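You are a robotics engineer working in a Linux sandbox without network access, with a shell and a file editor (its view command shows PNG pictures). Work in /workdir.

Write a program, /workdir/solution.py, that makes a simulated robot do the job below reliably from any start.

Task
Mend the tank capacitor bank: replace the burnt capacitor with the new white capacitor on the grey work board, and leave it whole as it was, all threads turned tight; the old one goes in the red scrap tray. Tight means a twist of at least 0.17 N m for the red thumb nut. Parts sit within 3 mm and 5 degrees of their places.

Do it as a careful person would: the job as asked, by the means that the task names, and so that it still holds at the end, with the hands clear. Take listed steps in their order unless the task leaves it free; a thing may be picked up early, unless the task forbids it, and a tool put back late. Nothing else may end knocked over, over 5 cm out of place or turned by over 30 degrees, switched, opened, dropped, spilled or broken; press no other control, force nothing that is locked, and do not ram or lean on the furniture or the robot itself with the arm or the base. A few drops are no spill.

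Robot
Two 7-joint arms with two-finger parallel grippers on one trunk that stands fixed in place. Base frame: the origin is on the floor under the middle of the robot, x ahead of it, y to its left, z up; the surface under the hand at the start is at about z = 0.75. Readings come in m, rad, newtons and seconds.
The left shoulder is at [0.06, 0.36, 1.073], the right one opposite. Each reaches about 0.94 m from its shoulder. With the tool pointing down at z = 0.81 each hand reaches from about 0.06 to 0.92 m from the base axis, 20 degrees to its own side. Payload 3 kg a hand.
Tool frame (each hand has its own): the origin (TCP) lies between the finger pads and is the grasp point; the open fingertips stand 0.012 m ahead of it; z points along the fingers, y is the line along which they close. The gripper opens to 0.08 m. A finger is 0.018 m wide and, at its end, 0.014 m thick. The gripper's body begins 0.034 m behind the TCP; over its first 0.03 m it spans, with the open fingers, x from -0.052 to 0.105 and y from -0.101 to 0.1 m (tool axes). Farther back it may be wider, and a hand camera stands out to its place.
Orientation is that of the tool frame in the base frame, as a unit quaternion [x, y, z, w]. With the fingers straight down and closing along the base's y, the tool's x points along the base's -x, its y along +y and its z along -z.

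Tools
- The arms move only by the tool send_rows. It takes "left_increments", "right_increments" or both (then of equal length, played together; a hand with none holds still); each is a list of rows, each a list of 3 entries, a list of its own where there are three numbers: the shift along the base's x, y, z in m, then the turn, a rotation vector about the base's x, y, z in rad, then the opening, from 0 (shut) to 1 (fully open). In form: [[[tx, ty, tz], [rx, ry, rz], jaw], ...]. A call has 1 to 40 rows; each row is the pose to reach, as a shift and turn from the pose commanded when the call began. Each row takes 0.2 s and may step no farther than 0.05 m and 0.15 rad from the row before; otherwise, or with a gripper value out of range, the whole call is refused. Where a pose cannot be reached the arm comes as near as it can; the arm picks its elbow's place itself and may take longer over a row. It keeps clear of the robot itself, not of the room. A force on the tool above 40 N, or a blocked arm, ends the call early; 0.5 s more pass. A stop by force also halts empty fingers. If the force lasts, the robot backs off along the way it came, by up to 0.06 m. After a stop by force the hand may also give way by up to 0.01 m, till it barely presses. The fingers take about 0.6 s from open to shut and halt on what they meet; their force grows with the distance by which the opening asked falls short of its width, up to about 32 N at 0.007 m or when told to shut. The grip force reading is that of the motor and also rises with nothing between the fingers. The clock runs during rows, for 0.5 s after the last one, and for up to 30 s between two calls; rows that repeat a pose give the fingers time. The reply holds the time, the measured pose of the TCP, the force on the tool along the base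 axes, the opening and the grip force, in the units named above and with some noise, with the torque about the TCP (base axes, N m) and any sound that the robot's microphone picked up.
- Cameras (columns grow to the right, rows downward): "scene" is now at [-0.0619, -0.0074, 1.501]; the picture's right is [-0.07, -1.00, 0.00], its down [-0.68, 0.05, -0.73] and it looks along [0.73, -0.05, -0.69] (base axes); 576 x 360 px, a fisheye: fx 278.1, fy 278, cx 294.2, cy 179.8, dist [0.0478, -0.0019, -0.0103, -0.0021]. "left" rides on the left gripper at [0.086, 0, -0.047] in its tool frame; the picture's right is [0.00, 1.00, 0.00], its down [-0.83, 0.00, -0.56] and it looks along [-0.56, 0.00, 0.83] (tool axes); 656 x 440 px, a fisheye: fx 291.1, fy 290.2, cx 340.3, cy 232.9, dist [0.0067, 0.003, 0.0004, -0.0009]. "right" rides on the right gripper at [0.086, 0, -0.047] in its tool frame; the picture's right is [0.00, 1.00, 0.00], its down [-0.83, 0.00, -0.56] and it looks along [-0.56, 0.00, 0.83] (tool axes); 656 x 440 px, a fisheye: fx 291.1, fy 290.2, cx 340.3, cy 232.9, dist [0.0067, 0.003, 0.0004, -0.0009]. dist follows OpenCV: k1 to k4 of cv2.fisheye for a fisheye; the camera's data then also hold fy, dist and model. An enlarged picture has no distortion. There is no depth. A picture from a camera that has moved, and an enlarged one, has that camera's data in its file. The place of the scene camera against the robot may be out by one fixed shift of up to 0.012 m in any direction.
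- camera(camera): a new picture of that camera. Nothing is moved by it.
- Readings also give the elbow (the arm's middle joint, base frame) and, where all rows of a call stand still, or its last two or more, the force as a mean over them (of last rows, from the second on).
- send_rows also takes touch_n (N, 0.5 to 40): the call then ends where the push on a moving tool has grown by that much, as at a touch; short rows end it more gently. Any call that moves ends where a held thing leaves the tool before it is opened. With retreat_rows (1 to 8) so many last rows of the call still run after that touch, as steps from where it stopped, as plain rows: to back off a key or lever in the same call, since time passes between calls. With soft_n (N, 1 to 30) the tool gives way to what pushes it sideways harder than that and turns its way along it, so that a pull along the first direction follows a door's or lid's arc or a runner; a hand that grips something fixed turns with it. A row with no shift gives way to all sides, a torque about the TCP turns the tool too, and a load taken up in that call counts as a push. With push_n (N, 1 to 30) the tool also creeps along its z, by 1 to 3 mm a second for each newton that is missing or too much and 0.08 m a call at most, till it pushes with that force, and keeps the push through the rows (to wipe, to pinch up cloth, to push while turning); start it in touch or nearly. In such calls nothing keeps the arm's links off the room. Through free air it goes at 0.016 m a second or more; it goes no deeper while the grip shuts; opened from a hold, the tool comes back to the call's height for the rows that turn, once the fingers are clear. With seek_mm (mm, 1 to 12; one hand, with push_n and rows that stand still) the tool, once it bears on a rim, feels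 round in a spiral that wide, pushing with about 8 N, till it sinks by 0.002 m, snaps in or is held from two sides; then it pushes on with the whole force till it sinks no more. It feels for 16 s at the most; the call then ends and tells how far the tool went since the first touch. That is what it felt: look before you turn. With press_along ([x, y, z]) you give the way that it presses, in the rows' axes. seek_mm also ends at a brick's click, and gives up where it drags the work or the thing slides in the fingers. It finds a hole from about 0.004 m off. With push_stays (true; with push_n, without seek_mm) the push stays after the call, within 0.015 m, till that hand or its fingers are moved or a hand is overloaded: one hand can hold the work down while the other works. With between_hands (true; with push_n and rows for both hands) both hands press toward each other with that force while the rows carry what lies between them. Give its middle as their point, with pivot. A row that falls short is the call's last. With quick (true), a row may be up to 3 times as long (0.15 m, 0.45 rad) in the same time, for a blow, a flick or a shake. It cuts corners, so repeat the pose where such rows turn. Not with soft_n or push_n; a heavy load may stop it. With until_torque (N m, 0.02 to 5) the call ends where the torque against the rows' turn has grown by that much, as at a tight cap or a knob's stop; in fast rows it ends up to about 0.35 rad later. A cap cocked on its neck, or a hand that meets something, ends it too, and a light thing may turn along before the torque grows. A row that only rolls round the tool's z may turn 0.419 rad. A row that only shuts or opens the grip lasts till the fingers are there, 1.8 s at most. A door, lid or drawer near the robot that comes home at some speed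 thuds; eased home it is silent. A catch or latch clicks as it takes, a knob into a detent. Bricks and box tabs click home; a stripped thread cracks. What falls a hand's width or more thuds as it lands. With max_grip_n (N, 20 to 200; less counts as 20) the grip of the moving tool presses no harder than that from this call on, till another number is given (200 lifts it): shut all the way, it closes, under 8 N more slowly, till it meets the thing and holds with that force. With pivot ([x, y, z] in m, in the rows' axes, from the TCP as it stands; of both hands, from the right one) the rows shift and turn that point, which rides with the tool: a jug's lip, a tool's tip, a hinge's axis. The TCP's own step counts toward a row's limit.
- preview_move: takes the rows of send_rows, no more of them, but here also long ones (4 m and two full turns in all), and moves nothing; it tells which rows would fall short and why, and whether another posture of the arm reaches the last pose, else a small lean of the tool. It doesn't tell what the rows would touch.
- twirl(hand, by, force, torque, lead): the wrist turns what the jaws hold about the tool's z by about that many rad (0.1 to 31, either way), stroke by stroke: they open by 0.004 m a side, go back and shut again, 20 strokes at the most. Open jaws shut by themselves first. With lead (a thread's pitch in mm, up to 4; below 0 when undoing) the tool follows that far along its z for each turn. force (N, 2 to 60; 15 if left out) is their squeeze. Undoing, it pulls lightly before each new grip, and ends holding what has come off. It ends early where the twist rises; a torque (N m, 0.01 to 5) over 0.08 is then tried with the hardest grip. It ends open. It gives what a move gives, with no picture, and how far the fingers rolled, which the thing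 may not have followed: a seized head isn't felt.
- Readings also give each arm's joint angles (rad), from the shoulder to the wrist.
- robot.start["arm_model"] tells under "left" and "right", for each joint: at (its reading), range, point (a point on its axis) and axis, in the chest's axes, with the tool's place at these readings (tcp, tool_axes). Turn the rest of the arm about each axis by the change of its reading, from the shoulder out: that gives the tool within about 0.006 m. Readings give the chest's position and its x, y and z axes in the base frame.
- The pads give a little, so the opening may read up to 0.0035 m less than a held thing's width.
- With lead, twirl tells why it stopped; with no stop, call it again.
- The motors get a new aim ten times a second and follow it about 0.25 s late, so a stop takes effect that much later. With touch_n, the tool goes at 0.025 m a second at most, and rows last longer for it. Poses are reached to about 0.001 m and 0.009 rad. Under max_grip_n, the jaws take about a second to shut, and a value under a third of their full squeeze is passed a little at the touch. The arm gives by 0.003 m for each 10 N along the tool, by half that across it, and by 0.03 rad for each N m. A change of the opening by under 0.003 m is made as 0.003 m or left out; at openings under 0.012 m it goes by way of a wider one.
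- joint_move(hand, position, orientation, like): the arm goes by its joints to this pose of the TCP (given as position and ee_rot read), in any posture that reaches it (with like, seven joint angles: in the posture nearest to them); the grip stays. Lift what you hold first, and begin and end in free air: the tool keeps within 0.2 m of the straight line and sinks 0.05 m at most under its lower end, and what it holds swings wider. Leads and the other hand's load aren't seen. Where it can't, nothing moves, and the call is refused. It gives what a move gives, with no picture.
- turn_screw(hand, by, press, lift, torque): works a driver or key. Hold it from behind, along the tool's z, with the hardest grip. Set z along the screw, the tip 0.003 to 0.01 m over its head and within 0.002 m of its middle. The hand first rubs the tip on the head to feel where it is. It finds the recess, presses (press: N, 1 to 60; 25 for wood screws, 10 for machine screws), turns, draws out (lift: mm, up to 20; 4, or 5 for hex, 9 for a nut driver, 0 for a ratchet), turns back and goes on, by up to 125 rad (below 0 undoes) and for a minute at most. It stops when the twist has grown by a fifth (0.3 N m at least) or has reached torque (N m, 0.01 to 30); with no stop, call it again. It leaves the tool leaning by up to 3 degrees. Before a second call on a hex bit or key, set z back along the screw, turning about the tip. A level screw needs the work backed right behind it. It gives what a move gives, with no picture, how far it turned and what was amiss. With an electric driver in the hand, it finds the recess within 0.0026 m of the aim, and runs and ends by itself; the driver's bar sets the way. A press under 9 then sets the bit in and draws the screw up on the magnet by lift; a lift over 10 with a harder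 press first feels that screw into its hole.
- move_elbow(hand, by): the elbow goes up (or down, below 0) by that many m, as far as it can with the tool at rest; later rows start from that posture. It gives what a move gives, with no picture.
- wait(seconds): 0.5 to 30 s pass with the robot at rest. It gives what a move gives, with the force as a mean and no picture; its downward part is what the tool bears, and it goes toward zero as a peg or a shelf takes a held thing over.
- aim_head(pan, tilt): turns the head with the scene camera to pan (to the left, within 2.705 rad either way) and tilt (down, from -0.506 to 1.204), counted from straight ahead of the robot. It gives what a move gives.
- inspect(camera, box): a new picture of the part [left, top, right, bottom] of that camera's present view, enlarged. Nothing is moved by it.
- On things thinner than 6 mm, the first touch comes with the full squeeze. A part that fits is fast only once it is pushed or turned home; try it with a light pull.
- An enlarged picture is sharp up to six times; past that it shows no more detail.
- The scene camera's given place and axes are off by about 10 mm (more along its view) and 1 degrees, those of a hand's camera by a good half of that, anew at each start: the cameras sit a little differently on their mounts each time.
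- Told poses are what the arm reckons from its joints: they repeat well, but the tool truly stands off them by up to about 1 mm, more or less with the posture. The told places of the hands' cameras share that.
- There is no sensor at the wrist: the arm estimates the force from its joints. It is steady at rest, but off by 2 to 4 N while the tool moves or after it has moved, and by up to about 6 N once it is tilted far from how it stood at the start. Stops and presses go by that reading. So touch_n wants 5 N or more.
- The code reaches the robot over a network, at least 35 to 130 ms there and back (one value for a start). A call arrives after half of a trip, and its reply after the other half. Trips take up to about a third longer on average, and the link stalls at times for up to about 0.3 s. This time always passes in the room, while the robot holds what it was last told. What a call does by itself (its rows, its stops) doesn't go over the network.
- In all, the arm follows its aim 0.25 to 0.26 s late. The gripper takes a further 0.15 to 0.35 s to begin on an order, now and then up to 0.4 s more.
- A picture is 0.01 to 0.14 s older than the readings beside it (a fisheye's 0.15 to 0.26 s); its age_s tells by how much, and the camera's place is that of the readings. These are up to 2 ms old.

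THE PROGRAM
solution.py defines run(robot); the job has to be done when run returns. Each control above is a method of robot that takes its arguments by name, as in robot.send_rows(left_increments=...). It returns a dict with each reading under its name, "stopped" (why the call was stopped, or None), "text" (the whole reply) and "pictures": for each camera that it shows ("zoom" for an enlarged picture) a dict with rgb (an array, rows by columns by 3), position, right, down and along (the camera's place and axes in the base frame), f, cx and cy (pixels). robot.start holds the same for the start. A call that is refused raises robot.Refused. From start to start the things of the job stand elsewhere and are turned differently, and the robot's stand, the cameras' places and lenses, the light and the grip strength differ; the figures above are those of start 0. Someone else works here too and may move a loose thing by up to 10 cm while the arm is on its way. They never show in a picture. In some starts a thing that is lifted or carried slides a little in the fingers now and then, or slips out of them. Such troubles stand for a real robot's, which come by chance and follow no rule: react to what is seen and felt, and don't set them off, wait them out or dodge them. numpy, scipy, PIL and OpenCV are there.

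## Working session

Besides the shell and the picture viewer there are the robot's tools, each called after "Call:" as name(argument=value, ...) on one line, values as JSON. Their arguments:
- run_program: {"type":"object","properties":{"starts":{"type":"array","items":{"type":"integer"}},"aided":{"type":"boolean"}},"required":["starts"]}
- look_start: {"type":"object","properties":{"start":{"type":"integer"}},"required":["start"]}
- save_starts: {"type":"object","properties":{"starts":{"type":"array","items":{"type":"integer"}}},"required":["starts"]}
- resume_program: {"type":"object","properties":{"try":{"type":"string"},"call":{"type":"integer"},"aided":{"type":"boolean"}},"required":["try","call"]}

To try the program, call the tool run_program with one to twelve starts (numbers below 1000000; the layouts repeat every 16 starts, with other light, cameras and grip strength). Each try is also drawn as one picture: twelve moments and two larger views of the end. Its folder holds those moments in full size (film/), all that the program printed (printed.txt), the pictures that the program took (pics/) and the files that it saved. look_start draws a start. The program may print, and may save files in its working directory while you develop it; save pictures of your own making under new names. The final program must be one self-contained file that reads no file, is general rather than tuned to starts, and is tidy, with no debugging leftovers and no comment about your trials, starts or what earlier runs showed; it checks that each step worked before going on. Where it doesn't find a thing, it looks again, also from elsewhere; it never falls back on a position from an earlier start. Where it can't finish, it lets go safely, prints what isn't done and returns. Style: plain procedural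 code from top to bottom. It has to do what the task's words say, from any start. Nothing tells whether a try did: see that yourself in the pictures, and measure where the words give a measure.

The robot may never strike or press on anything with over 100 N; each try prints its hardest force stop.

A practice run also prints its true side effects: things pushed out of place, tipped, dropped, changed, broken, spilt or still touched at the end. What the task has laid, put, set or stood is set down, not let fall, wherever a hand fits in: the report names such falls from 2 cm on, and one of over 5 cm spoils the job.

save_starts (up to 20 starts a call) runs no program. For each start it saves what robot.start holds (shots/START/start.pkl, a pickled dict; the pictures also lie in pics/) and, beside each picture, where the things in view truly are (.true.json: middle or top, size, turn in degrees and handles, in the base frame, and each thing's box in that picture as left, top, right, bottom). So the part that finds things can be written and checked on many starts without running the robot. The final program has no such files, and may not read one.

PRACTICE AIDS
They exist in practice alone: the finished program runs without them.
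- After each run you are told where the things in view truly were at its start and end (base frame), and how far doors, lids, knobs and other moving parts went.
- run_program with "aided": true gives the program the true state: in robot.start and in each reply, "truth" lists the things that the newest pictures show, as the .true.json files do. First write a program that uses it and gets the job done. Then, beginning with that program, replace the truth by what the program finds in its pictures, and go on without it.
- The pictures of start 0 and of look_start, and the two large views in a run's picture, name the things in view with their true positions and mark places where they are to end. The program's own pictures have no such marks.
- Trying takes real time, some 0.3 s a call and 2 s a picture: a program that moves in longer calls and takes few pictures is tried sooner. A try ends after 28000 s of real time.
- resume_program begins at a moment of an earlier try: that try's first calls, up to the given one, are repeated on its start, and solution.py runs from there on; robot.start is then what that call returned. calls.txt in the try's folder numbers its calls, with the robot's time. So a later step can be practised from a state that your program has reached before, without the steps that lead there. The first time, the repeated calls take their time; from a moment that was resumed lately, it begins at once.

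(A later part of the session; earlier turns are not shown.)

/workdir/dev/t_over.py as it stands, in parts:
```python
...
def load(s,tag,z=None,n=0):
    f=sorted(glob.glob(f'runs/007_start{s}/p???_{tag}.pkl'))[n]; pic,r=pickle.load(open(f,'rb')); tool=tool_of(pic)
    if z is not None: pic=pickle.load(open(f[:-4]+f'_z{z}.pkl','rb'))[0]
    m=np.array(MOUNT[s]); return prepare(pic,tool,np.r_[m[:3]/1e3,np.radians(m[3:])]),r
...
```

```bash
cd /workdir; cat dev/e5.py; echo -----; cat dev/e8.py; echo ----; cat dev/e7.py; echo ----; cat dev/e6.py
```

```text
import sys, json
def bf(c):
    d=np.array(c)-C; return np.array([d@A,d@N,c[2]])
def zs(name,P,w):
    r=S['last']; p=np.array(r['left_position']); R=Rot.from_quat(r['left_ee_rot']).as_matrix()
    pic=dict(S['pic0']); pic['position']=p+R@[0.086,0,-0.047]; pic['right']=R@[0,1,0]; pic['down']=R@[-0.8269,0,-0.5624]; pic['along']=R@[-0.5624,0,0.8269]
    u,v=project(pic,P); u=np.clip(u,w/2,655-w/2); v=np.clip(v,w/2,439-w/2); b=np.array([u-w/2,v-w/2,u+w/2,v+w/2])
    try: snap('left',name,b)
    except S['robot'].Refused as e: print('refused',name,b,e)
def see(tag,*zooms):
    S['n']+=1; name='p%03d_%s'%(S['n'],tag)
    r=S['robot'].camera(camera='left'); pic=r['pictures']['left']; r['reading']={k:v for k,v in S['last'].items() if k not in ('pictures','truth','text','arm_model')}
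    pickle.dump((pic,{k:v for k,v in r.items() if k!='pictures'}),open(name+'.pkl','wb'))
    S['truth']=r['truth']
    print('SEE',name,'; '.join('%s %s y%s t%s'%(t['name'].split()[0][:3]+t['name'].split()[-1][:3],np.round(bf(t['centre'])*1000,1).tolist(),t.get('yaw'),t.get('tilt')) for t in r['truth'] if 'centre' in t and t['name'].split()[-1] in ('nut','guard','sleeve','bar','capacitor','base','tray')),flush=True)
    for i,(P,w) in enumerate(zooms): zs(name+'_z%d'%i,P,w)
def find(name,near):
    c=[np.array(t['centre']) for t in S['truth'] if t['name']==name and 'centre' in t]
    if not c: return np.array(near)
    return min(c,key=lambda p:np.linalg.norm((p-near)[:2]))
def mv(p,R=None,jaw=None,**kw):
    r=go('left',p,R,jaw,**kw)
    if r['stopped']: sync('left')
    brief(r,'   '); return r
def grip(j):
    r=rows('left',[[[0,0,0],[0,0,0],j]]); S['left']['jaw']=j; brief(r,'grip'); return r
def at(p,z): return np.array([p[0],p[1],z])
YAW=-np.pi/4
def turn_to(yaw):
    d=yaw-S['yaw']
    if abs(d)>1e-3: roll(d,S['left']['jaw'])
    S['yaw']=yaw
def tcp(): return np.array(S['last']['left_position'])
def stroke_start(P): return np.arctan2(P[1]-0.36,P[0]-0.06)-3.55
def unscrew(u,pull):
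    P=B(u,0,0); y0=stroke_start(P)
    mv(at(P,0.89),jaw=0.5); see('nut_above',(at(P,0.85),110)); turn_to(y0); see('nut_above',(at(P,0.85),110))
    z=0.855; mv(at(P,z),step=0.02)
    for k in range(18):
        if k==0:
            grip(0.0)
            for i in range(4): roll(0.05,0.0,step=0.025)
            roll(5.2,0.0)
        else: roll(5.4,0.0,pre=0.0)
        z0=tcp()[2]
        if (pull and k>=5) or k>=16:
            r=mv(at(P,z0+0.004),hold=2); see('pull',(tcp()+[0,0,-0.006],130))
            if tcp()[2]-z0>0.0025: break
        elif k>=5: see('stroke',(tcp()+[0,0,-0.006],130))
        z=min(z+0.00086,0.868); d=z-S['left']['p'][2]; Z=[0,0,0]
        Rw=[[[0,0,d],Z,0.0],[[0,0,d],Z,0.45]]+[[[0,0,d],[0,0,-5.4*(i+1)/13],0.45] for i in range(13)]
        r=rows('left',Rw); S['left']['p'][2]=z; S['left']['R']=Rot.from_rotvec([0,0,-5.4])*S['left']['R']; S['left']['jaw']=0.45; brief(r,'back %d'%k)
    S['yaw']=y0+5.4; print('STROKES',k+1)
    mv(at(P,0.89),step=0.01); turn_to(YAW); see('nut_held',(tcp()+[0,0,-0.006],130))
def put(P,z,jaw,tag,zooms=None):
    mv(at(P,S['left']['p'][2])); mv(at(P,z+0.012)); see(tag+'_prelay',(tcp()+[0,0,-0.008],150))
    mv(at(P,z-0.004),step=0.004,touch_n=6); grip(jaw); see(tag+'_laid',(tcp()+[0,0,-0.008],150)); mv(at(P,0.89)); see(tag+'_left')
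def take(name,P,z,jaw,tag,up=0.89,w=150,ends=False):
    def Z(h): return [(tcp()+[0,0,-0.008],w)]+([(tcp()+A*s*0.07+[0,0,-h],150) for s in (-1,1)] if ends else [])
    mv(at(P,0.89),jaw=jaw); see(tag+'_over',(at(P,z-0.008),110)); Q=find(name,P)
    if np.linalg.norm((Q-P)[:2])>0.002: print('MOVED',name); P=Q; mv(at(P,0.89))
    mv(at(P,z+0.03)); see(tag+'_near',(at(P,z-0.008),130))
    mv(at(P,z),step=0.015); see(tag+'_around',*Z(0.015)); grip(0.0); see(tag+'_shut',*Z(0.015))
    mv(at(P,min(up,z+0.05)),step=0.008); mv(at(P,up)); see(tag+'_held',*Z(0.015))
def fit(P,z,zabove,jaw,tag,ends=False):
    def Z(h): return [(tcp()+[0,0,-0.012],160)]+([(tcp()+A*s*0.075+[0,0,-h],150) for s in (-1,1)] if ends else [])
    mv(at(P,S['left']['p'][2])); mv(at(P,zabove),step=0.015,hold=1); see(tag+'_aim',*Z(0.02))
    r=mv(at(P,z-0.003),step=0.005,touch_n=8); see(tag+'_in',*Z(0.015)); print('FIT',tag,tcp()[2]-z)
    grip(jaw); mv(at(P,0.89)); see(tag+'_done',(at(P,z-0.01),150))
def screw(u,tq):
    P=B(u,0,0); y0=stroke_start(P)
    mv(at(P,0.89)); turn_to(y0+5.4); mv(at(P,0.875),step=0.01); see('nut_aim',(tcp()+[0,0,-0.012],160))
    mv(at(P,0.855),step=0.003,touch_n=6); see('nut_on',(tcp()+[0,0,-0.008],130)); z=tcp()[2]-0.0015
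    for k in range(18):
        mv(at(P,z))
        r=roll(-5.4,0.0,pre=0.0,until_torque=tq); 
        if r['stopped']:
            sync('left'); print(r['text']); see('nut_stop',(tcp()+[0,0,-0.008],130))
            for i in range(6): roll(-0.04,0.0,step=0.02,post=0.0); see('nut_more')
            break
        if k<3: see('nut_run',(tcp()+[0,0,-0.008],130))
        z=max(z-0.00086,0.8545)
        roll(5.4,0.45,pre=0.45)
    grip(0.5); mv(at(P,0.89)); 
    y=Rot.from_quat(S['last']['left_ee_rot']).apply([-1,0,0]); y=np.arctan2(y[1],y[0]); S['yaw']=y0-0.3+(y-y0+0.3)%(2*np.pi)
    turn_to(YAW); mv(at(P,0.89),down(YAW)); see('nut_done',(at(P,0.85),110))
def run(robot):
    init(robot); S['pic0']=robot.start['pictures']['left']; S['yaw']=YAW
    out=sys.stdout; sys.stdout=open('log.txt','w')
    x=round(robot.start['left_position'][0],4)
    pull=x not in (0.5566,0.4744); tq={0.4986:0.2,0.5699:0.4}.get(x,0.3)
    go('right',[0.42,-0.36,1.1],step=0.05)
    mv(B(-0.06,-0.03,1.0),down(YAW),step=0.05); see('over')
    cap=[np.array(t['centre']) for t in S['truth'] if t['name']=='white capacitor' and t['centre'][2]<0.79][0]; tray=find('red scrap tray',C)
    NP=[B(0.125,-0.078,0),B(0.175,-0.078,0)]; SP=[B(0.13,-0.125,0),B(0.18,-0.125,0)]; GP=B(0,-0.165,0); BP=B(0,-0.125,0)
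    if x in (0.571,0.5117): BP=B(0.0,-0.078,0)
    bz=0.756 if x in (0.571,0.5117) else 0.75
    for i,u in enumerate((-0.084,0.084)):
        unscrew(u,pull); put(NP[i],0.770,0.5,'nut')
    take('yellow guard',B(0,0,0),0.855,0.9,'guard',w=220,ends=True); put(GP,0.768,0.9,'guard')
    for i,u in enumerate((-0.084,0.084)):
        take('blue spacer sleeve',B(u,0,0),0.835,0.42,'sleeve'); put(SP[i],0.766,0.42,'sleeve')
    take('copper bus bar',B(0,0,0),0.8365,0.42,'bar',ends=True); put(BP,bz+0.0205,0.42,'bar')
    see('open',(B(0,0,0.81),260))
    burnt_and_new(cap,tray,x)
    take('copper bus bar',BP,bz+0.0205,0.42,'bar2',ends=True); fit(B(0,0,0),0.8365,0.881,0.42,'bar',ends=True)
    for i,u in enumerate((-0.084,0.084)):
        take('blue spacer sleeve',SP[i],0.766,0.42,'sleeve2'); fit(B(u,0,0),0.835,0.876,0.42,'sleeve')
    take('yellow guard',GP,0.768,0.9,'guard2',w=220,ends=True); fit(B(0,0,0),0.855,0.878,0.9,'guard',ends=True)
    for i,u in enumerate((-0.084,0.084)):
        take('red thumb nut',NP[i],0.770,0.5,'nut2'); screw(u,tq)
    mv(B(-0.06,-0.03,1.0),down(YAW)); see('end')
    sys.stdout.flush(); sys.stdout=out
def burnt_and_new(cap,tray,x):
    mv(B(-0.018,0,0.90),down(YAW-np.pi/2,-0.14))
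    take('burnt capacitor',B(-0.018,0,0),0.816,0.5,'burnt',up=0.92)
    mv(at(tray,0.92),down(YAW,-0.14)); see('tray'); tray=find('red scrap tray',tray)
    put(tray,0.806,0.5,'burnt')
    mv(at(cap,0.89)); see('cap'); cap=find('white capacitor',cap)
    take('white capacitor',cap,0.802,0.55,'new',up=0.92)
    mv(B(-0.018,0,0.92),down(YAW-np.pi/2,-0.14))
    fit(B(-0.018,0,0),0.816,0.83,0.5,'new'); mv(B(-0.018,0,0.90),down(YAW))
-----
import sys
def see(name):
    r=S['robot'].camera(camera='left'); pic=r['pictures']['left']; r['reading']={k:v for k,v in S['last'].items() if k not in ('pictures','truth','text','arm_model')}
    pickle.dump((pic,{k:v for k,v in r.items() if k!='pictures'}),open(name+'.pkl','wb')); return r
def at(p,z): return np.array([p[0],p[1],z])
def turn_to(y):
    d=y-S['yaw']
    if abs(d)>1e-3: roll(d,S['left']['jaw'])
    S['yaw']=y
def run(robot):
    init(robot); out=sys.stdout; sys.stdout=open('log.txt','w')
    go('right',[0.42,-0.36,1.1],step=0.05); S['yaw']=-np.pi/4
    go('left',B(-0.06,-0.03,1.0),down(-np.pi/4),0.5,step=0.05,hold=2); r=see('c0')
    cap=[np.array(t['centre']) for t in r['truth'] if t['name']=='white capacitor' and t['centre'][2]<0.79][0]
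    for k,(u,v,z,y) in enumerate([(0.07,0,0.90,-45),(0,0,0.90,-45),(-0.084,0,0.90,-45),(-0.084,0,0.90,45),(0,0,0.90,45),(0,0,0.90,-135),(-0.03,0,0.90,-225),(-0.084,0,0.90,-135),(-0.084,0,0.90,-45)]):
        turn_to(np.radians(y)); go('left',B(u,v,z),hold=2); see('c%d'%(k+1))
        if k in (3,6): robot.wait(seconds=1.0); see('d%d'%(k+1))
    for d in ([0,0,-0.01],[0.3,0,0]):
        r=robot.preview_move(left_increments=[[d,[0,0,0],0.5]]); print({k:v for k,v in r.items() if k not in('pictures','truth')})
    go('left',at(cap,0.92),down(-np.pi/4,-0.14),0.55); go('left',at(cap,0.802),step=0.02); rows('left',[[[0,0,0],[0,0,0],0.0]]); S['left']['jaw']=0.0
    go('left',at(cap,0.90)); go('left',B(-0.02,-0.075,0.90)); go('left',B(-0.02,-0.075,0.88),down(-np.pi/4,-0.1))
    r=rows('left',[[[0,0,0],[0,0,0],0.6]]); S['left']['jaw']=0.6; brief(r); brief(robot.wait(seconds=2))
    go('left',B(-0.06,-0.05,1.0),down(-np.pi/4),hold=2); r=see('e0')
    t=[t for t in r['truth'] if t['name']=='white capacitor' and t['centre'][2]<0.79]; print(t)
    if t:
        go('left',at(t[0]['centre'],0.90),hold=2); see('e1'); turn_to(-2.0); go('left',at(t[0]['centre'],0.89),hold=2); print([t for t in see('e2')['truth'] if t['name']=='white capacitor' and t['centre'][2]<0.79])
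    sys.stdout.flush(); sys.stdout=out
----
import sys
def nutstate(P,tag):
    r=S['robot'].camera(camera='left')
    n=[t for t in r['truth'] if t['name']=='red thumb nut']; n=min(n,key=lambda t:np.linalg.norm(np.array(t['centre'])[:2]-P[:2])) if n else {}
    b=[t for t in r['truth'] if t['name'].endswith('base')]; b=b[0] if b else {}
    g=[t for t in r['truth'] if t['name'].endswith('guard')]; g=g[0] if g else {}
    print('STATE',tag,n.get('centre'),n.get('yaw'),'base',b.get('centre'),b.get('yaw'),'guard',g.get('centre'),g.get('tilt'),flush=True)
def at(p,z): return np.array([p[0],p[1],z])
def heard(*rs): return [l for r in rs for l in r['text'].split('\n') if 'heard' in l]
def jaw(j):
    r=rows('left',[[[0,0,0],[0,0,0],j]]); S['left']['jaw']=j; return r
def steps(d,n,P,tag,look=1):
    for i in range(n):
        m=int(np.ceil(abs(d)/0.41))
        r=rows('left',[[[0,0,0],[0,0,d*(k+1)/m],0.0] for k in range(m)]); S['left']['R']=Rot.from_rotvec([0,0,d])*S['left']['R']; S['yaw']+=d
        w=S['robot'].wait(seconds=0.7)
        print('STEP',tag,i,'j7',w['left_joint angles'][6],'tz',r['left_wrist_torque'][2],[w['left_wrist_torque'][2]],'F',w['left_wrist_force'],r['stopped'],heard(r,w),flush=True)
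        if i%look==look-1: nutstate(P,tag)
    r=jaw(0.45); print('RELEASE',r['left_wrist_torque'],r['left_wrist_force'])
def turn_to(y):
    d=y-S['yaw']
    if abs(d)>1e-3: roll(d,S['left']['jaw'])
    S['yaw']=y
def onto(u,end):
    P=B(u,0,0)
    if np.linalg.norm((S['left']['p']-P)[:2])>0.01:
        go('left',at(S['left']['p'],0.89)); go('left',at(P,0.89))
    y0=np.arctan2(P[1]-0.36,P[0]-0.06)-3.55
    turn_to(y0+5.4*end); go('left',at(P,0.855),step=0.02); jaw(0.0); return P
def run(robot):
    init(robot); out=sys.stdout; sys.stdout=open('log.txt','w')
    go('right',[0.42,-0.36,1.1],step=0.05); S['yaw']=-np.pi/4
    go('left',B(-0.084,0,0.89),down(-np.pi/4),0.45,step=0.05)
    P=onto(-0.084,1); nutstate(P,'begin'); steps(-0.35,11,P,'near')
    P=onto(0.084,1); nutstate(P,'begin'); steps(-0.35,5,P,'far')
    P=onto(0.084,1); steps(-5.4,1,P,'farfull')
    P=onto(-0.084,1); steps(-5.4,1,P,'nearfull')
    for k in range(2): P=onto(-0.084,0); steps(5.4,1,P,'nearundo')
    P=onto(0.084,1); steps(-0.9,6,P,'farlever')
    for k in range(2): P=onto(-0.084,1); steps(-0.9,6,P,'nearlever')
    P=onto(-0.084,0.6)
    r=robot.twirl(hand='left',by=1.5,torque=0.25,lead=1.0,force=60); S['last']=r; sync('left'); print('TWIRL',r['text']); nutstate(P,'twirled')
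    go('left',at(P,0.89),jaw=0.5)
    sys.stdout.flush(); sys.stdout=out
----
import sys
def nutstate(P,tag):
    r=S['robot'].camera(camera='left')
    n=[t for t in r['truth'] if t['name']=='red thumb nut']; n=min(n,key=lambda t:np.linalg.norm(np.array(t['centre'])[:2]-P[:2])) if n else {}
    b=[t for t in r['truth'] if t['name'].endswith('base')]; b=b[0] if b else {}
    print('STATE',tag,n.get('centre'),n.get('yaw'),'base',b.get('centre'),b.get('yaw'),flush=True)
def at(p,z): return np.array([p[0],p[1],z])
def tz(n=3):
    o=[]
    for i in range(n):
        r=S['robot'].wait(seconds=0.5); o.append(r['left_wrist_torque'][2])
    return o,r
def steps(d,n,P,tag,every=3):
    for i in range(n):
        r=rows('left',[[[0,0,0],[0,0,d],0.0]]); S['left']['R']=Rot.from_rotvec([0,0,d])*S['left']['R']
        o,w=tz(2); print('STEP',tag,i,'j7',w['left_joint angles'][6],'tz',r['left_wrist_torque'][2],o,'F',w['left_wrist_force'],r['stopped'],[l for l in (r['text']+w['text']).split('\n') if 'heard' in l],flush=True)
        if i%every==every-1: nutstate(P,tag)
def run(robot):
    init(robot); out=sys.stdout; sys.stdout=open('log.txt','w')
    idx=IDX[round(robot.start['left_position'][0],4)]
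    T=[0.2,0.25,0.3,0.35,0.4,0.5,0.7,1.0][idx%8]
    go('right',[0.42,-0.36,1.1],step=0.05)
    for k,u in enumerate((-0.084,0.084)):
        P=B(u,0,0); go('left',at(P,0.90),down(-np.pi/4),0.5,step=0.05); nutstate(P,'begin')
        go('left',at(P,0.855),step=0.02); rows('left',[[[0,0,0],[0,0,0],0.0]]); S['left']['jaw']=0.0
        o,w=tz(6); print('BASE',o); print(w['text'])
        if k==0:
            steps(0.04,12,P,'undo'); roll(0.9,0.0); nutstate(P,'undone')
            steps(-0.15,6,P,'run'); steps(-0.04,15,P,'tighten')
            roll(1.5,0.0); nutstate(P,'undone')
        else: roll(1.2,0.0); nutstate(P,'undone')
        r=robot.twirl(hand='left',by=4.0,torque=T,lead=1.0,force=20); S['last']=r; sync('left'); print('TWIRL',T,r['text']); nutstate(P,'twirled')
        rows('left',[[[0,0,0],[0,0,0],0.0]]); S['left']['jaw']=0.0
        if k==0: steps(-0.03,9,P,'more')
        else: steps(0.03,9,P,'undo2')
        rows('left',[[[0,0,0],[0,0,0],0.5]]); S['left']['jaw']=0.5
        go('left',at(P,0.90)); nutstate(P,'left')
        y=S['left']['R'].apply([-1,0,0]); y=np.arctan2(y[1],y[0]); print('yaw',y)
    sys.stdout.flush(); sys.stdout=out
```

View /workdir/start0/pics/000_scene.png

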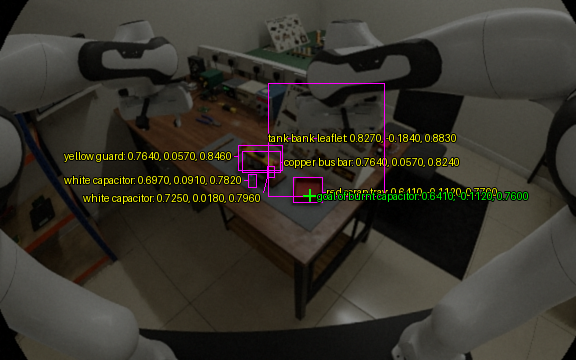

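```bash
cd /workdir; ls runs/007_start9 | head -200 | tr '\n' ' '; echo; ls shots/0 shots/0/pics; cat shots/0/pics/*scene*true.json | head -60
```

```text
calls.txt film film.png log.txt p001_over.pkl p002_nut_above.pkl p002_nut_above_z0.pkl p002_nut_above_z0.png p003_nut_above.pkl p003_nut_above_z0.pkl p003_nut_above_z0.png p004_pull.pkl p004_pull_z0.pkl p004_pull_z0.png p005_pull.pkl p005_pull_z0.pkl p005_pull_z0.png p006_nut_held.pkl p006_nut_held_z0.pkl p006_nut_held_z0.png p007_nut_prelay.pkl p007_nut_prelay_z0.pkl p007_nut_prelay_z0.png p008_nut_laid.pkl p008_nut_laid_z0.pkl p008_nut_laid_z0.png p009_nut_left.pkl p010_nut_above.pkl p010_nut_above_z0.pkl p010_nut_above_z0.png p011_nut_above.pkl p011_nut_above_z0.pkl p011_nut_above_z0.png p012_pull.pkl p012_pull_z0.pkl p012_pull_z0.png p013_pull.pkl p013_pull_z0.pkl p013_pull_z0.png p014_nut_held.pkl p014_nut_held_z0.pkl p014_nut_held_z0.png p015_nut_prelay.pkl p015_nut_prelay_z0.pkl p015_nut_prelay_z0.png p016_nut_laid.pkl p016_nut_laid_z0.pkl p016_nut_laid_z0.png p017_nut_left.pkl p018_guard_over.pkl p018_guard_over_z0.pkl p018_guard_over_z0.png p019_guard_near.pkl p019_guard_near_z0.pkl p019_guard_near_z0.png p020_guard_around.pkl p020_guard_around_z0.pkl p020_guard_around_z0.png p020_guard_around_z1.pkl p020_guard_around_z1.png p020_guard_around_z2.pkl p020_guard_around_z2.png p021_guard_shut.pkl p021_guard_shut_z0.pkl p021_guard_shut_z0.png p021_guard_shut_z1.pkl p021_guard_shut_z1.png p021_guard_shut_z2.pkl p021_guard_shut_z2.png p022_guard_held.pkl p022_guard_held_z0.pkl p022_guard_held_z0.png p022_guard_held_z1.pkl p022_guard_held_z1.png p022_guard_held_z2.pkl p022_guard_held_z2.png p023_guard_prelay.pkl p023_guard_prelay_z0.pkl p023_guard_prelay_z0.png p024_guard_laid.pkl p024_guard_laid_z0.pkl p024_guard_laid_z0.png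 p025_guard_left.pkl p026_sleeve_over.pkl p026_sleeve_over_z0.pkl p026_sleeve_over_z0.png p027_sleeve_near.pkl p027_sleeve_near_z0.pkl p027_sleeve_near_z0.png p028_sleeve_around.pkl p028_sleeve_around_z0.pkl p028_sleeve_around_z0.png p029_sleeve_shut.pkl p029_sleeve_shut_z0.pkl p029_sleeve_shut_z0.png p030_sleeve_held.pkl p030_sleeve_held_z0.pkl p030_sleeve_held_z0.png p031_sleeve_prelay.pkl p031_sleeve_prelay_z0.pkl p031_sleeve_prelay_z0.png p032_sleeve_laid.pkl p032_sleeve_laid_z0.pkl p032_sleeve_laid_z0.png p033_sleeve_left.pkl p034_sleeve_over.pkl p034_sleeve_over_z0.pkl p034_sleeve_over_z0.png p035_sleeve_near.pkl p035_sleeve_near_z0.pkl p035_sleeve_near_z0.png p036_sleeve_around.pkl p036_sleeve_around_z0.pkl p036_sleeve_around_z0.png p037_sleeve_shut.pkl p037_sleeve_shut_z0.pkl p037_sleeve_shut_z0.png p038_sleeve_held.pkl p038_sleeve_held_z0.pkl p038_sleeve_held_z0.png p039_sleeve_prelay.pkl p039_sleeve_prelay_z0.pkl p039_sleeve_prelay_z0.png p040_sleeve_laid.pkl p040_sleeve_laid_z0.pkl p040_sleeve_laid_z0.png p041_sleeve_left.pkl p042_bar_over.pkl p042_bar_over_z0.pkl p042_bar_over_z0.png p043_bar_near.pkl p043_bar_near_z0.pkl p043_bar_near_z0.png p044_bar_around.pkl p044_bar_around_z0.pkl p044_bar_around_z0.png p044_bar_around_z1.pkl p044_bar_around_z1.png p044_bar_around_z2.pkl p044_bar_around_z2.png p045_bar_shut.pkl p045_bar_shut_z0.pkl p045_bar_shut_z0.png p045_bar_shut_z1.pkl p045_bar_shut_z1.png p045_bar_shut_z2.pkl p045_bar_shut_z2.png p046_bar_held.pkl p046_bar_held_z0.pkl p046_bar_held_z0.png p046_bar_held_z1.pkl p046_bar_held_z1.png p046_bar_held_z2.pkl p046_bar_held_z2.png p047_bar_prelay.pkl p047_bar_prelay_z0.pkl p047_bar_prelay_z0.png p048_bar_laid.pkl p048_bar_laid_z0.pkl p048_bar_laid_z0.png p049_bar_left.pkl p050_open.pkl p050_open_z0.pkl p050_open_z0.png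 p051_burnt_over.pkl p051_burnt_over_z0.pkl p051_burnt_over_z0.png p052_burnt_near.pkl p052_burnt_near_z0.pkl p052_burnt_near_z0.png p053_burnt_around.pkl p053_burnt_around_z0.pkl p053_burnt_around_z0.png p054_burnt_shut.pkl p054_burnt_shut_z0.pkl p054_burnt_shut_z0.png p055_burnt_held.pkl p055_burnt_held_z0.pkl p055_burnt_held_z0.png p056_tray.pkl p057_burnt_prelay.pkl p057_burnt_prelay_z0.pkl p057_burnt_prelay_z0.png p058_burnt_laid.pkl p058_burnt_laid_z0.pkl p058_burnt_laid_z0.png p059_burnt_left.pkl p060_cap.pkl p061_new_over.pkl p061_new_over_z0.pkl p061_new_over_z0.png p062_new_near.pkl p062_new_near_z0.pkl p062_new_near_z0.png p063_new_around.pkl p063_new_around_z0.pkl p063_new_around_z0.png p064_new_shut.pkl p064_new_shut_z0.pkl p064_new_shut_z0.png 
shots/0:
pics
start.pkl

shots/0/pics:
000_left.json
000_left.png
000_left.true.json
000_right.json
000_right.png
000_right.true.json
000_scene.json
000_scene.png
000_scene.true.json
{"time_s": 0.0, "things": [{"name": "white capacitor", "centre": [0.802, 0.095, 0.796], "size": [0.026, 0.026, 0.053], "yaw": -135.0, "tilt": 0, "foot_top_z": [0.77, 0.823]}, {"name": "white capacitor", "centre": [0.776, 0.069, 0.796], "size": [0.026, 0.026, 0.053], "yaw": -135.0, "tilt": 0, "foot_top_z": [0.77, 0.823]}, {"name": "white capacitor", "centre": [0.697, 0.091, 0.782], "size": [0.026, 0.026, 0.053], "yaw": -169.0, "tilt": 0, "foot_top_z": [0.756, 0.809], "box": [248, 174, 256, 187]}, {"name": "white capacitor", "centre": [0.725, 0.018, 0.796], "size": [0.026, 0.026, 0.053], "yaw": -135.0, "tilt": 0, "foot_top_z": [0.77, 0.823], "box": [267, 166, 274, 177]}, {"name": "copper bus bar", "centre": [0.764, 0.057, 0.824], "size": [0.19, 0.02, 0.017], "yaw": -135.0, "tilt": 0, "foot_top_z": [0.816, 0.833], "box": [242, 151, 280, 172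]}, {"name": "blue spacer sleeve", "centre": [0.823, 0.116, 0.828], "size": [0.018, 0.018, 0.018], "yaw": -135.0, "tilt": 0, "foot_top_z": [0.819, 0.837]}, {"name": "blue spacer sleeve", "centre": [0.704, -0.003, 0.828], "size": [0.018, 0.018, 0.018], "yaw": -135.0, "tilt": 0, "foot_top_z": [0.819, 0.837]}, {"name": "yellow guard", "centre": [0.764, 0.057, 0.846], "size": [0.196, 0.034, 0.019], "yaw": -135.0, "tilt": 0, "foot_top_z": [0.836, 0.856], "box": [238, 145, 282, 170]}, {"name": "red thumb nut", "centre": [0.823, 0.116, 0.847], "size": [0.025, 0.025, 0.013], "yaw": -135.0, "tilt": 0, "foot_top_z": [0.841, 0.854]}, {"name": "red thumb nut", "centre": [0.704, -0.003, 0.847], "size": [0.025, 0.025, 0.013], "yaw": -135.0, "tilt": 0, "foot_top_z": [0.84, 0.853]}, {"name": "burnt capacitor", "centre": [0.751, 0.044, 0.796], "size": [0.026, 0.026, 0.053], "yaw": -135.0, "tilt": 0, "foot_top_z": [0.77, 0.823]}, {"name": "red scrap tray", "top": [0.641, -0.112, 0.76], "size": [0.094, 0.094], "yaw": -99.0}, {"name": "red scrap tray", "centre": [0.641, -0.112, 0.77], "size": [0.1, 0.1, 0.028], "yaw": -99.0, "tilt": 0, "foot_top_z": [0.756, 0.784], "box": [293, 177, 322, 202]}, {"name": "tank bank leaflet", "centre": [0.827, -0.184, 0.883], "size": [0.42, 0.193, 0.265], "yaw": -135.0, "tilt": 0, "foot_top_z": [0.75, 1.015], "box": [268, 83, 384, 196]}]}
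```

```bash
cd /workdir; cat dev/show.py; python dev/show.py m.png 3 9:1 9:2 9:18 9:42 9:50 9:56 9:60 9:62 9:65 2>&1 | tail -3; ls runs/007_start9 | grep pkl | grep -v _z | tail -70 | tr '\n' ' '
```

```text
import pickle,sys,glob
from PIL import Image
out=sys.argv[1]; cols=int(sys.argv[2]); ims=[]
for f in sys.argv[3:]:
    if not f.endswith('.pkl'):
        s,n=f.split(':'); z=''
        if 'z' in n: n,z=n.split('z'); z='_z'+z
        d=s if '_' in s else '007_start'+s
        g=[x for x in glob.glob(f'/workdir/runs/{d}/p{int(n):03d}_*.pkl') if (x.endswith(z+'.pkl') if z else '_z' not in x[-8:])]
        f=g[0]
    ims.append(Image.fromarray(pickle.load(open(f,'rb'))[0]['rgb']))
w=max(i.width for i in ims); h=max(i.height for i in ims)
W=Image.new('RGB',(w*cols,h*((len(ims)+cols-1)//cols)))
for k,i in enumerate(ims): W.paste(i,(w*(k%cols),h*(k//cols)))
if W.width>1980: W=W.resize((1980,int(W.height*1980/W.width)),Image.LANCZOS)
W.save(out)
p068_new_done.pkl p069_bar2_over.pkl p070_bar2_near.pkl p071_bar2_around.pkl p072_bar2_shut.pkl p073_bar2_held.pkl p074_bar_aim.pkl p075_bar_in.pkl p076_bar_done.pkl p077_sleeve2_over.pkl p078_sleeve2_near.pkl p079_sleeve2_around.pkl p080_sleeve2_shut.pkl p081_sleeve2_held.pkl p082_sleeve_aim.pkl p083_sleeve_in.pkl p084_sleeve_done.pkl p085_sleeve2_over.pkl p086_sleeve2_near.pkl p087_sleeve2_around.pkl p088_sleeve2_shut.pkl p089_sleeve2_held.pkl p090_sleeve_aim.pkl p091_sleeve_in.pkl p092_sleeve_done.pkl p093_guard2_over.pkl p094_guard2_near.pkl p095_guard2_around.pkl p096_guard2_shut.pkl p097_guard2_held.pkl p098_guard_aim.pkl p099_guard_in.pkl p100_guard_done.pkl p101_nut2_over.pkl p102_nut2_near.pkl p103_nut2_around.pkl p104_nut2_shut.pkl p105_nut2_held.pkl p106_nut_aim.pkl p107_nut_on.pkl p108_nut_run.pkl p109_nut_run.pkl p110_nut_run.pkl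 p111_nut_stop.pkl p112_nut_more.pkl p113_nut_more.pkl p114_nut_more.pkl p115_nut_more.pkl p116_nut_more.pkl p117_nut_more.pkl p118_nut_done.pkl p119_nut2_over.pkl p120_nut2_near.pkl p121_nut2_around.pkl p122_nut2_shut.pkl p123_nut2_held.pkl p124_nut_aim.pkl p125_nut_on.pkl p126_nut_run.pkl p127_nut_run.pkl p128_nut_run.pkl p129_nut_stop.pkl p130_nut_more.pkl p131_nut_more.pkl p132_nut_more.pkl p133_nut_more.pkl p134_nut_more.pkl p135_nut_more.pkl p136_nut_done.pkl p137_end.pkl 
```

View /workdir/m.png

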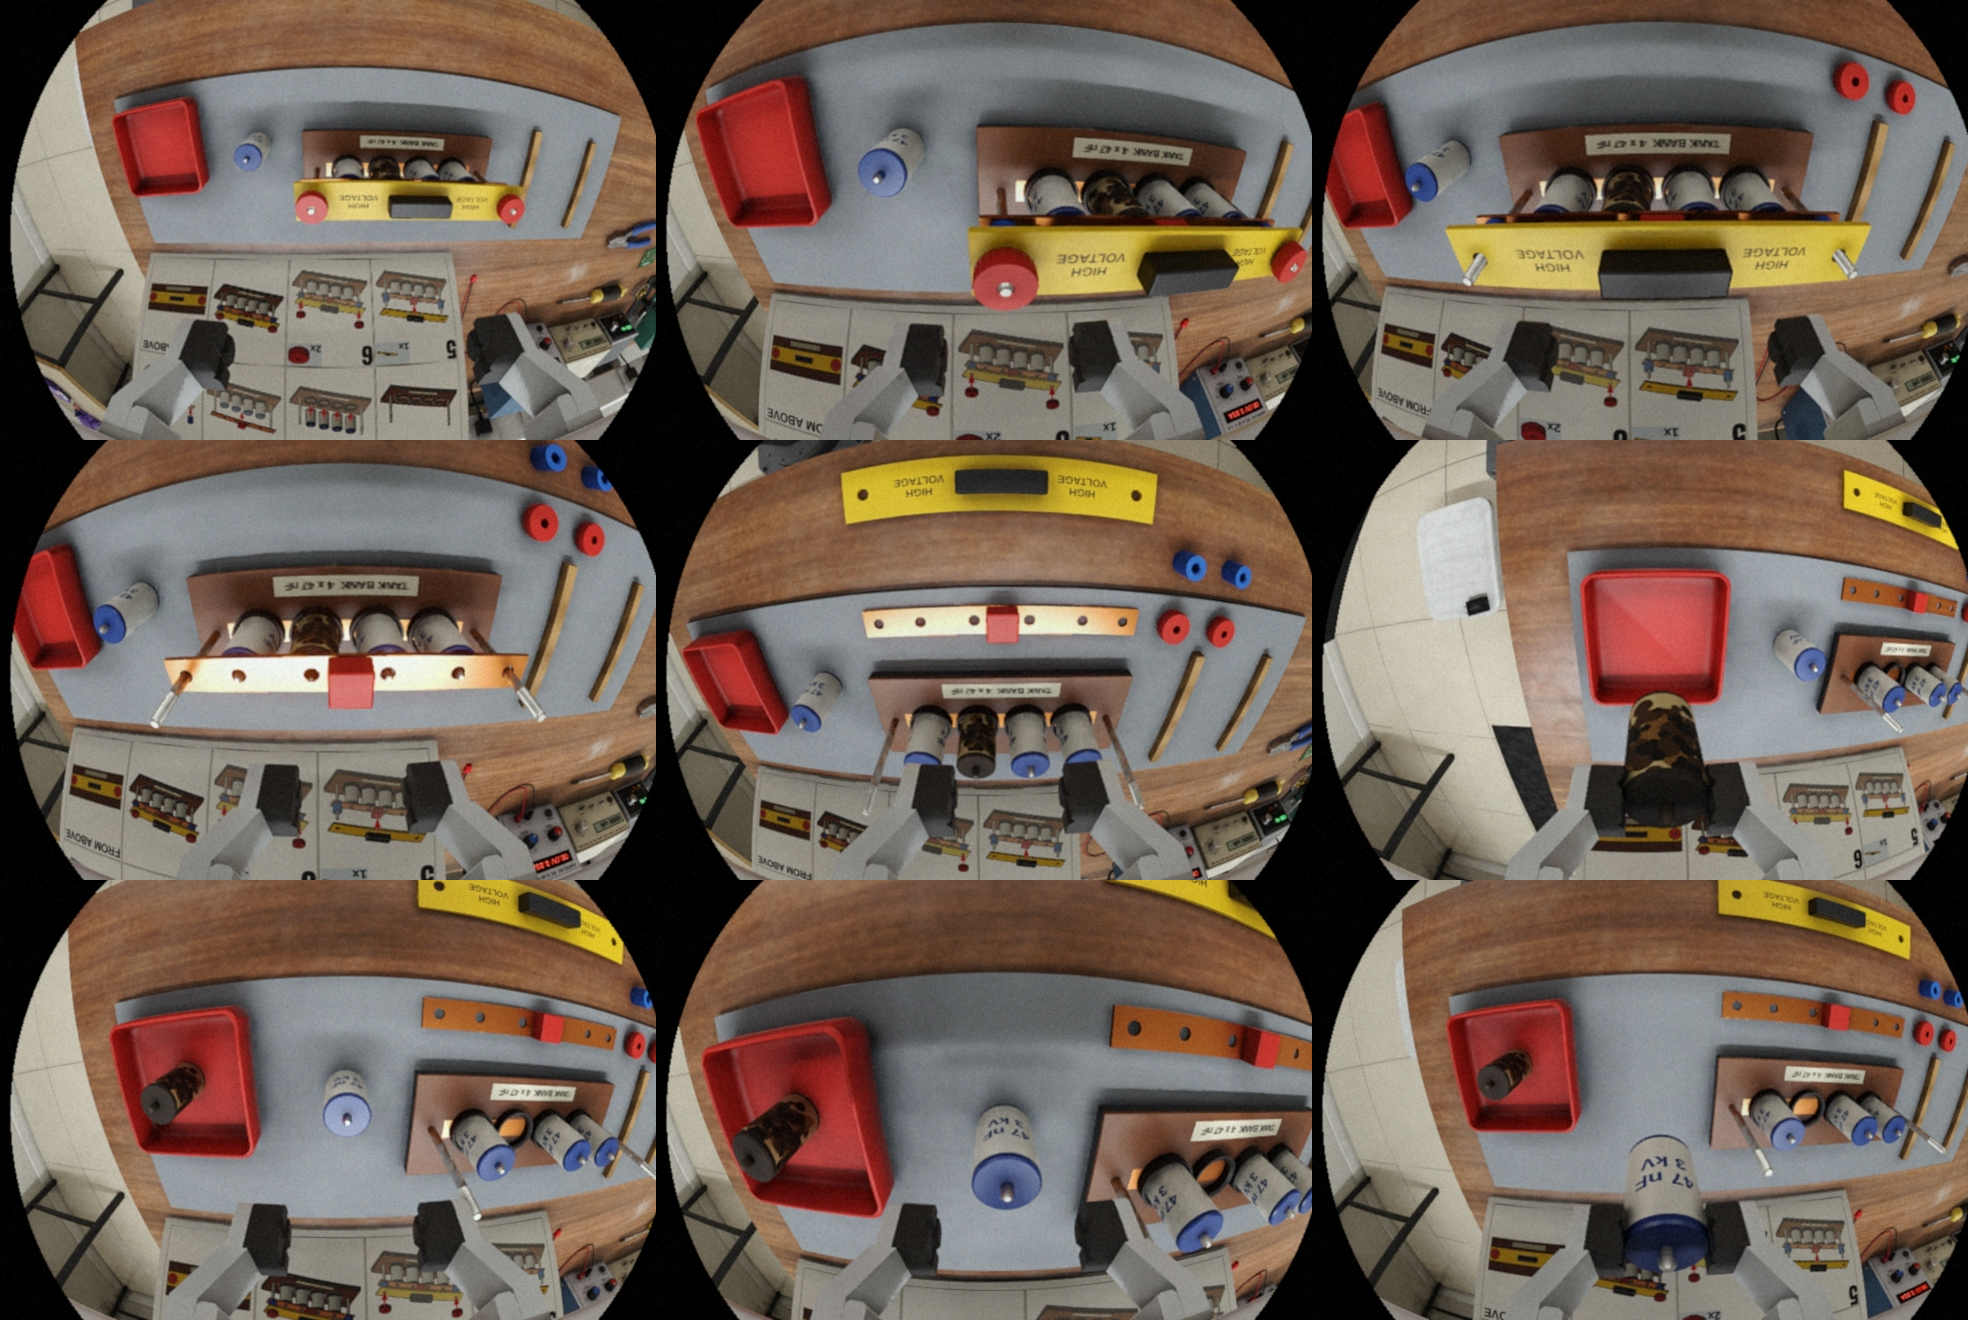

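```bash
cd /workdir; grep -A28 TWIRL runs/009_start0/log.txt | cut -c1-220 | grep -v '^right' | head -30; grep -h "left the tool" -B3 -A2 runs/007_start*/log.txt | cut -c1-260 | head -30; python - <<'E'
import re,glob,numpy as np
E=[]
for f in glob.glob('runs/007_start*/log.txt'):
    L=open(f).read().split('\n')
    for i,l in enumerate(L):
        if '_aim' in l and l.startswith('SEE'):
            m=re.match(r'go left \[(.*?)\] -> \[(.*?)\]',L[i-2])
            if m: E.append((l.split()[1][5:],np.array(eval('['+m[2]+']'))-np.array(m[1].split(),float)))
for k in sorted({k for k,_ in E}):
    e=np.array([x for n,x in E if n==k])*1e3; print(k,len(e),e.mean(0).round(2),e.std(0).round(2),abs(e).max(0).round(2))
import pickle
s=pickle.load(open('shots/0/start.pkl','rb')); print([ (j['range'],j['at']) for j in s['arm_model']['left']['joints']] if 'joints' in s['arm_model']['left'] else s['arm_model']['left']); print({k:v for k,v in s['pictures']['left'].items() if k!='rgb'})
E
```

```text
TWIRL t: 183.0
left_position: [0.7037, -0.0031, 0.8548]
left_ee_rot: [0.469, 0.883, 0.0, 0.003]
left_wrist_force: [-0.7, 0.5, -1.8]
left_mean force: [-0.63, 0.69, -1.8]
left_wrist_torque: [0.08, 0.07, 0.12]
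left_opening: 0.0376
left_finger_force: 0.2
left_joint angles: [0.443, 0.848, 0.094, 1.356, -0.089, 0.935, -0.419]
left_elbow: [0.32, 0.2279, 1.2198]
chest position: [-0.0, -0.0001, 1.073]
chest axes: [[1.0, 0.0, 0.0], [0.0, 1.0, 0.0], [0.0, 0.0, 1.0]]
head pan, tilt: [-0.073, 0.756]
fingers rolled: 0.14
strokes: 2
stopped: the twist at the wrist rose to the torque asked for
STATE twirled [0.703, -0.002, 0.847] -129.0 base [0.763, 0.056, 0.806] -136.0 guard [0.763, 0.057, 0.846] 0
go left [ 0.7042 -0.0027  0.89  ] -> [0.7038, -0.0027, 0.8902] [-0.3, 0.4, -0.8] None t 184.4
SEE p092_bar2_shut whicap [-18.6, 0.8, 796.0] y32.0 t0; whicap [-54.0, 0.8, 796.0] y-135.0 t0; copbar [0.5, -124.4, 759.0] y-135.0 t0; blusle [179.4, -125.1, 759.0] y-135.0 t0; blusle [129.9, -123.7, 759.0] y-130.0 t0; yelgua [-1.6, -163.3, 759.0] y-135.0 t0; 
go left [0.6752 0.1451 0.8205] -> [0.6755, 0.1454, 0.8206] [-2.9, 0.9, -0.3] None t 471.8
    t 471.8 [0.6755, 0.1454, 0.8206] F [-2.9, 0.9, -0.3] T [0.02, -0.15, -0.05] o 0.0194 40.9 j [0.197, 0.66, 0.147, 1.806, -0.141, 0.686, -0.361] None []
go left [0.6752 0.1451 0.89  ] -> [0.6758, 0.1454, 0.8898] [-1.8, -0.4, 0.1] stopped in row 2 (left hand): the held thing left the tool; the commanded pose is now the measured one t 472.8
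    t 472.8 [0.6758, 0.1454, 0.8898] F [-1.8, -0.4, 0.1] T [0.08, -0.06, -0.13] o 0.0 31.8 j [0.183, 0.534, 0.168, 1.81, -0.119, 0.805, -0.375] stopped in row 2 (left hand): the held thing left the tool; the commanded pose is now the measured one []
SEE p093_bar2_held whicap [53.5, 0.8, 796.0] y-135.0 t0; whicap [16.8, 0.8, 796.0] y-135.0 t0; whicap [-18.6, 0.8, 796.0] y32.0 t0; whicap [-54.0, 0.8, 796.0] y-135.0 t0; copbar [1.2, -125.1, 758.0] y-136.0 t0; blusle [179.4, -125.1, 759.0] y-135.0 t0; blusle 
go left [0.7636 0.0567 0.8898] -> [0.7633, 0.0568, 0.8904] [-1.6, 1.0, 2.4] None t 475.4
--
SEE p142_nut2_shut whicap [63.4, 77.1, 769.0] y-16.0 t90; whicap [16.8, -0.6, 796.0] y-135.0 t0; whicap [-19.3, 0.1, 796.0] y-99.0 t0; whicap [-54.0, -0.6, 796.0] y-134.0 t1; copbar [-0.9, -1.3, 827.0] y-135.0 t3; blusle [-84.4, -1.3, 827.0] y-123.0 t3; yelgua
go left [0.8322 0.2356 0.82  ] -> [0.8321, 0.2361, 0.8197] [1.5, 2.7, -0.3] None t 688.2
    t 688.2 [0.8321, 0.2361, 0.8197] F [1.5, 2.7, -0.3] T [-0.32, -0.02, -0.08] o 0.024 34.9 j [0.084, 1.108, 0.134, 0.974, -0.136, 1.072, -0.569] None []
go left [0.8322 0.2356 0.89  ] -> [0.8322, 0.2358, 0.8908] [1.4, -1.8, 0.2] stopped in row 2 (left hand): the held thing left the tool; the commanded pose is now the measured one t 689.5
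    t 689.5 [0.8322, 0.2358, 0.8908] F [1.4, -1.8, 0.2] T [0.04, 0.01, -0.09] o 0.0 27.2 j [0.08, 0.998, 0.141, 0.986, -0.127, 1.166, -0.571] stopped in row 2 (left hand): the held thing left the tool; the commanded pose is now the measured one ['heard: thud']
SEE p143_nut2_held whicap [63.4, 77.1, 769.0] y-16.0 t90; whicap [16.8, -0.6, 796.0] y-135.0 t0; whicap [-19.3, 0.1, 796.0] y-99.0 t0; whicap [-54.0, -0.6, 796.0] y-134.0 t1; copbar [-0.9, -1.3, 827.0] y-135.0 t3; blusle [83.2, -0.6, 835.0] y-135.0 t3; blusle 
go left [0.823  0.1161 0.89  ] -> [0.8227, 0.1156, 0.8896] [2.3, -0.5, 0.2] None t 691.9
bar_aim 8 [-0.17 -0.08  0.06] [0.4  0.4  0.29] [0.9 0.8 0.5]
guard_aim 8 [-0.14 -0.17  0.22] [0.3  0.22 0.35] [0.7 0.5 1. ]
new_aim 8 [ 0.05  0.43 -1.11] [0.65 0.77 2.52] [1.5 2.3 7.7]
nut_aim 16 [-0.13 -0.1  -0.06] [0.39 0.35 0.43] [1.4 0.9 0.8]
sleeve_aim 16 [-0.2  -0.16  0.06] [0.29 0.29 0.32] [0.7 0.7 0.7]
{'at': [0.06458, -0.07208, 0.03805, 2.04291, 0.00279, 1.17077, 0.10193], 'range': [[-2.86234, 2.86234], [-1.72788, 1.72788], [-2.86234, 2.86234], [0.10472, 3.03687], [-2.86234, 2.86234], [-0.57596, 3.12414], [-3.64774, 2.07694]], 'point': [[0.06, 0.36, 0.0], [0.06, 0.36, 0.0], [0.0373, 0.3615, 0.3152], [0.1192, 0.353, 0.3211], [0.503, 0.3137, 0.2475], [0.503, 0.3137, 0.2475], [0.5905, 0.3048, 0.1405]], 'axis': [[0.0, 0.0, -1.0], [0.0646, 0.9979, 0.0], [0.0718, -0.0046, -0.9974], [0.1024, 0.9947, 0.0027], [-0.9163, 0.0933, 0.3896], [0.1014, 0.9949, 0.0002], [0.0, -0.0002, 1.0]], 'slides': [False, False, False, False, False, False, False], 'tcp': [0.5905, 0.3048, 0.0405], 'tool_axes': [[-1.0, -0.0003, 0.0], [-0.0003, 1.0, 0.0002], [0.0, 0.0002, -1.0]]}
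{'position': array([0.5039, 0.3048, 1.1607]), 'right': array([-8.0e-04,  1.0e+00, -1.8e-03]), 'down': array([0.8267, 0.0016, 0.5625]), 'along': array([ 0.5625, -0.001 , -0.8268]), 'f': 291.1, 'cx': 340.3, 'cy': 232.9, 'fy': 290.2, 'dist': array([ 0.0067,  0.003 ,  0.0004, -0.0009]), 'model': 'fisheye', 'age_s': 0.229}
```

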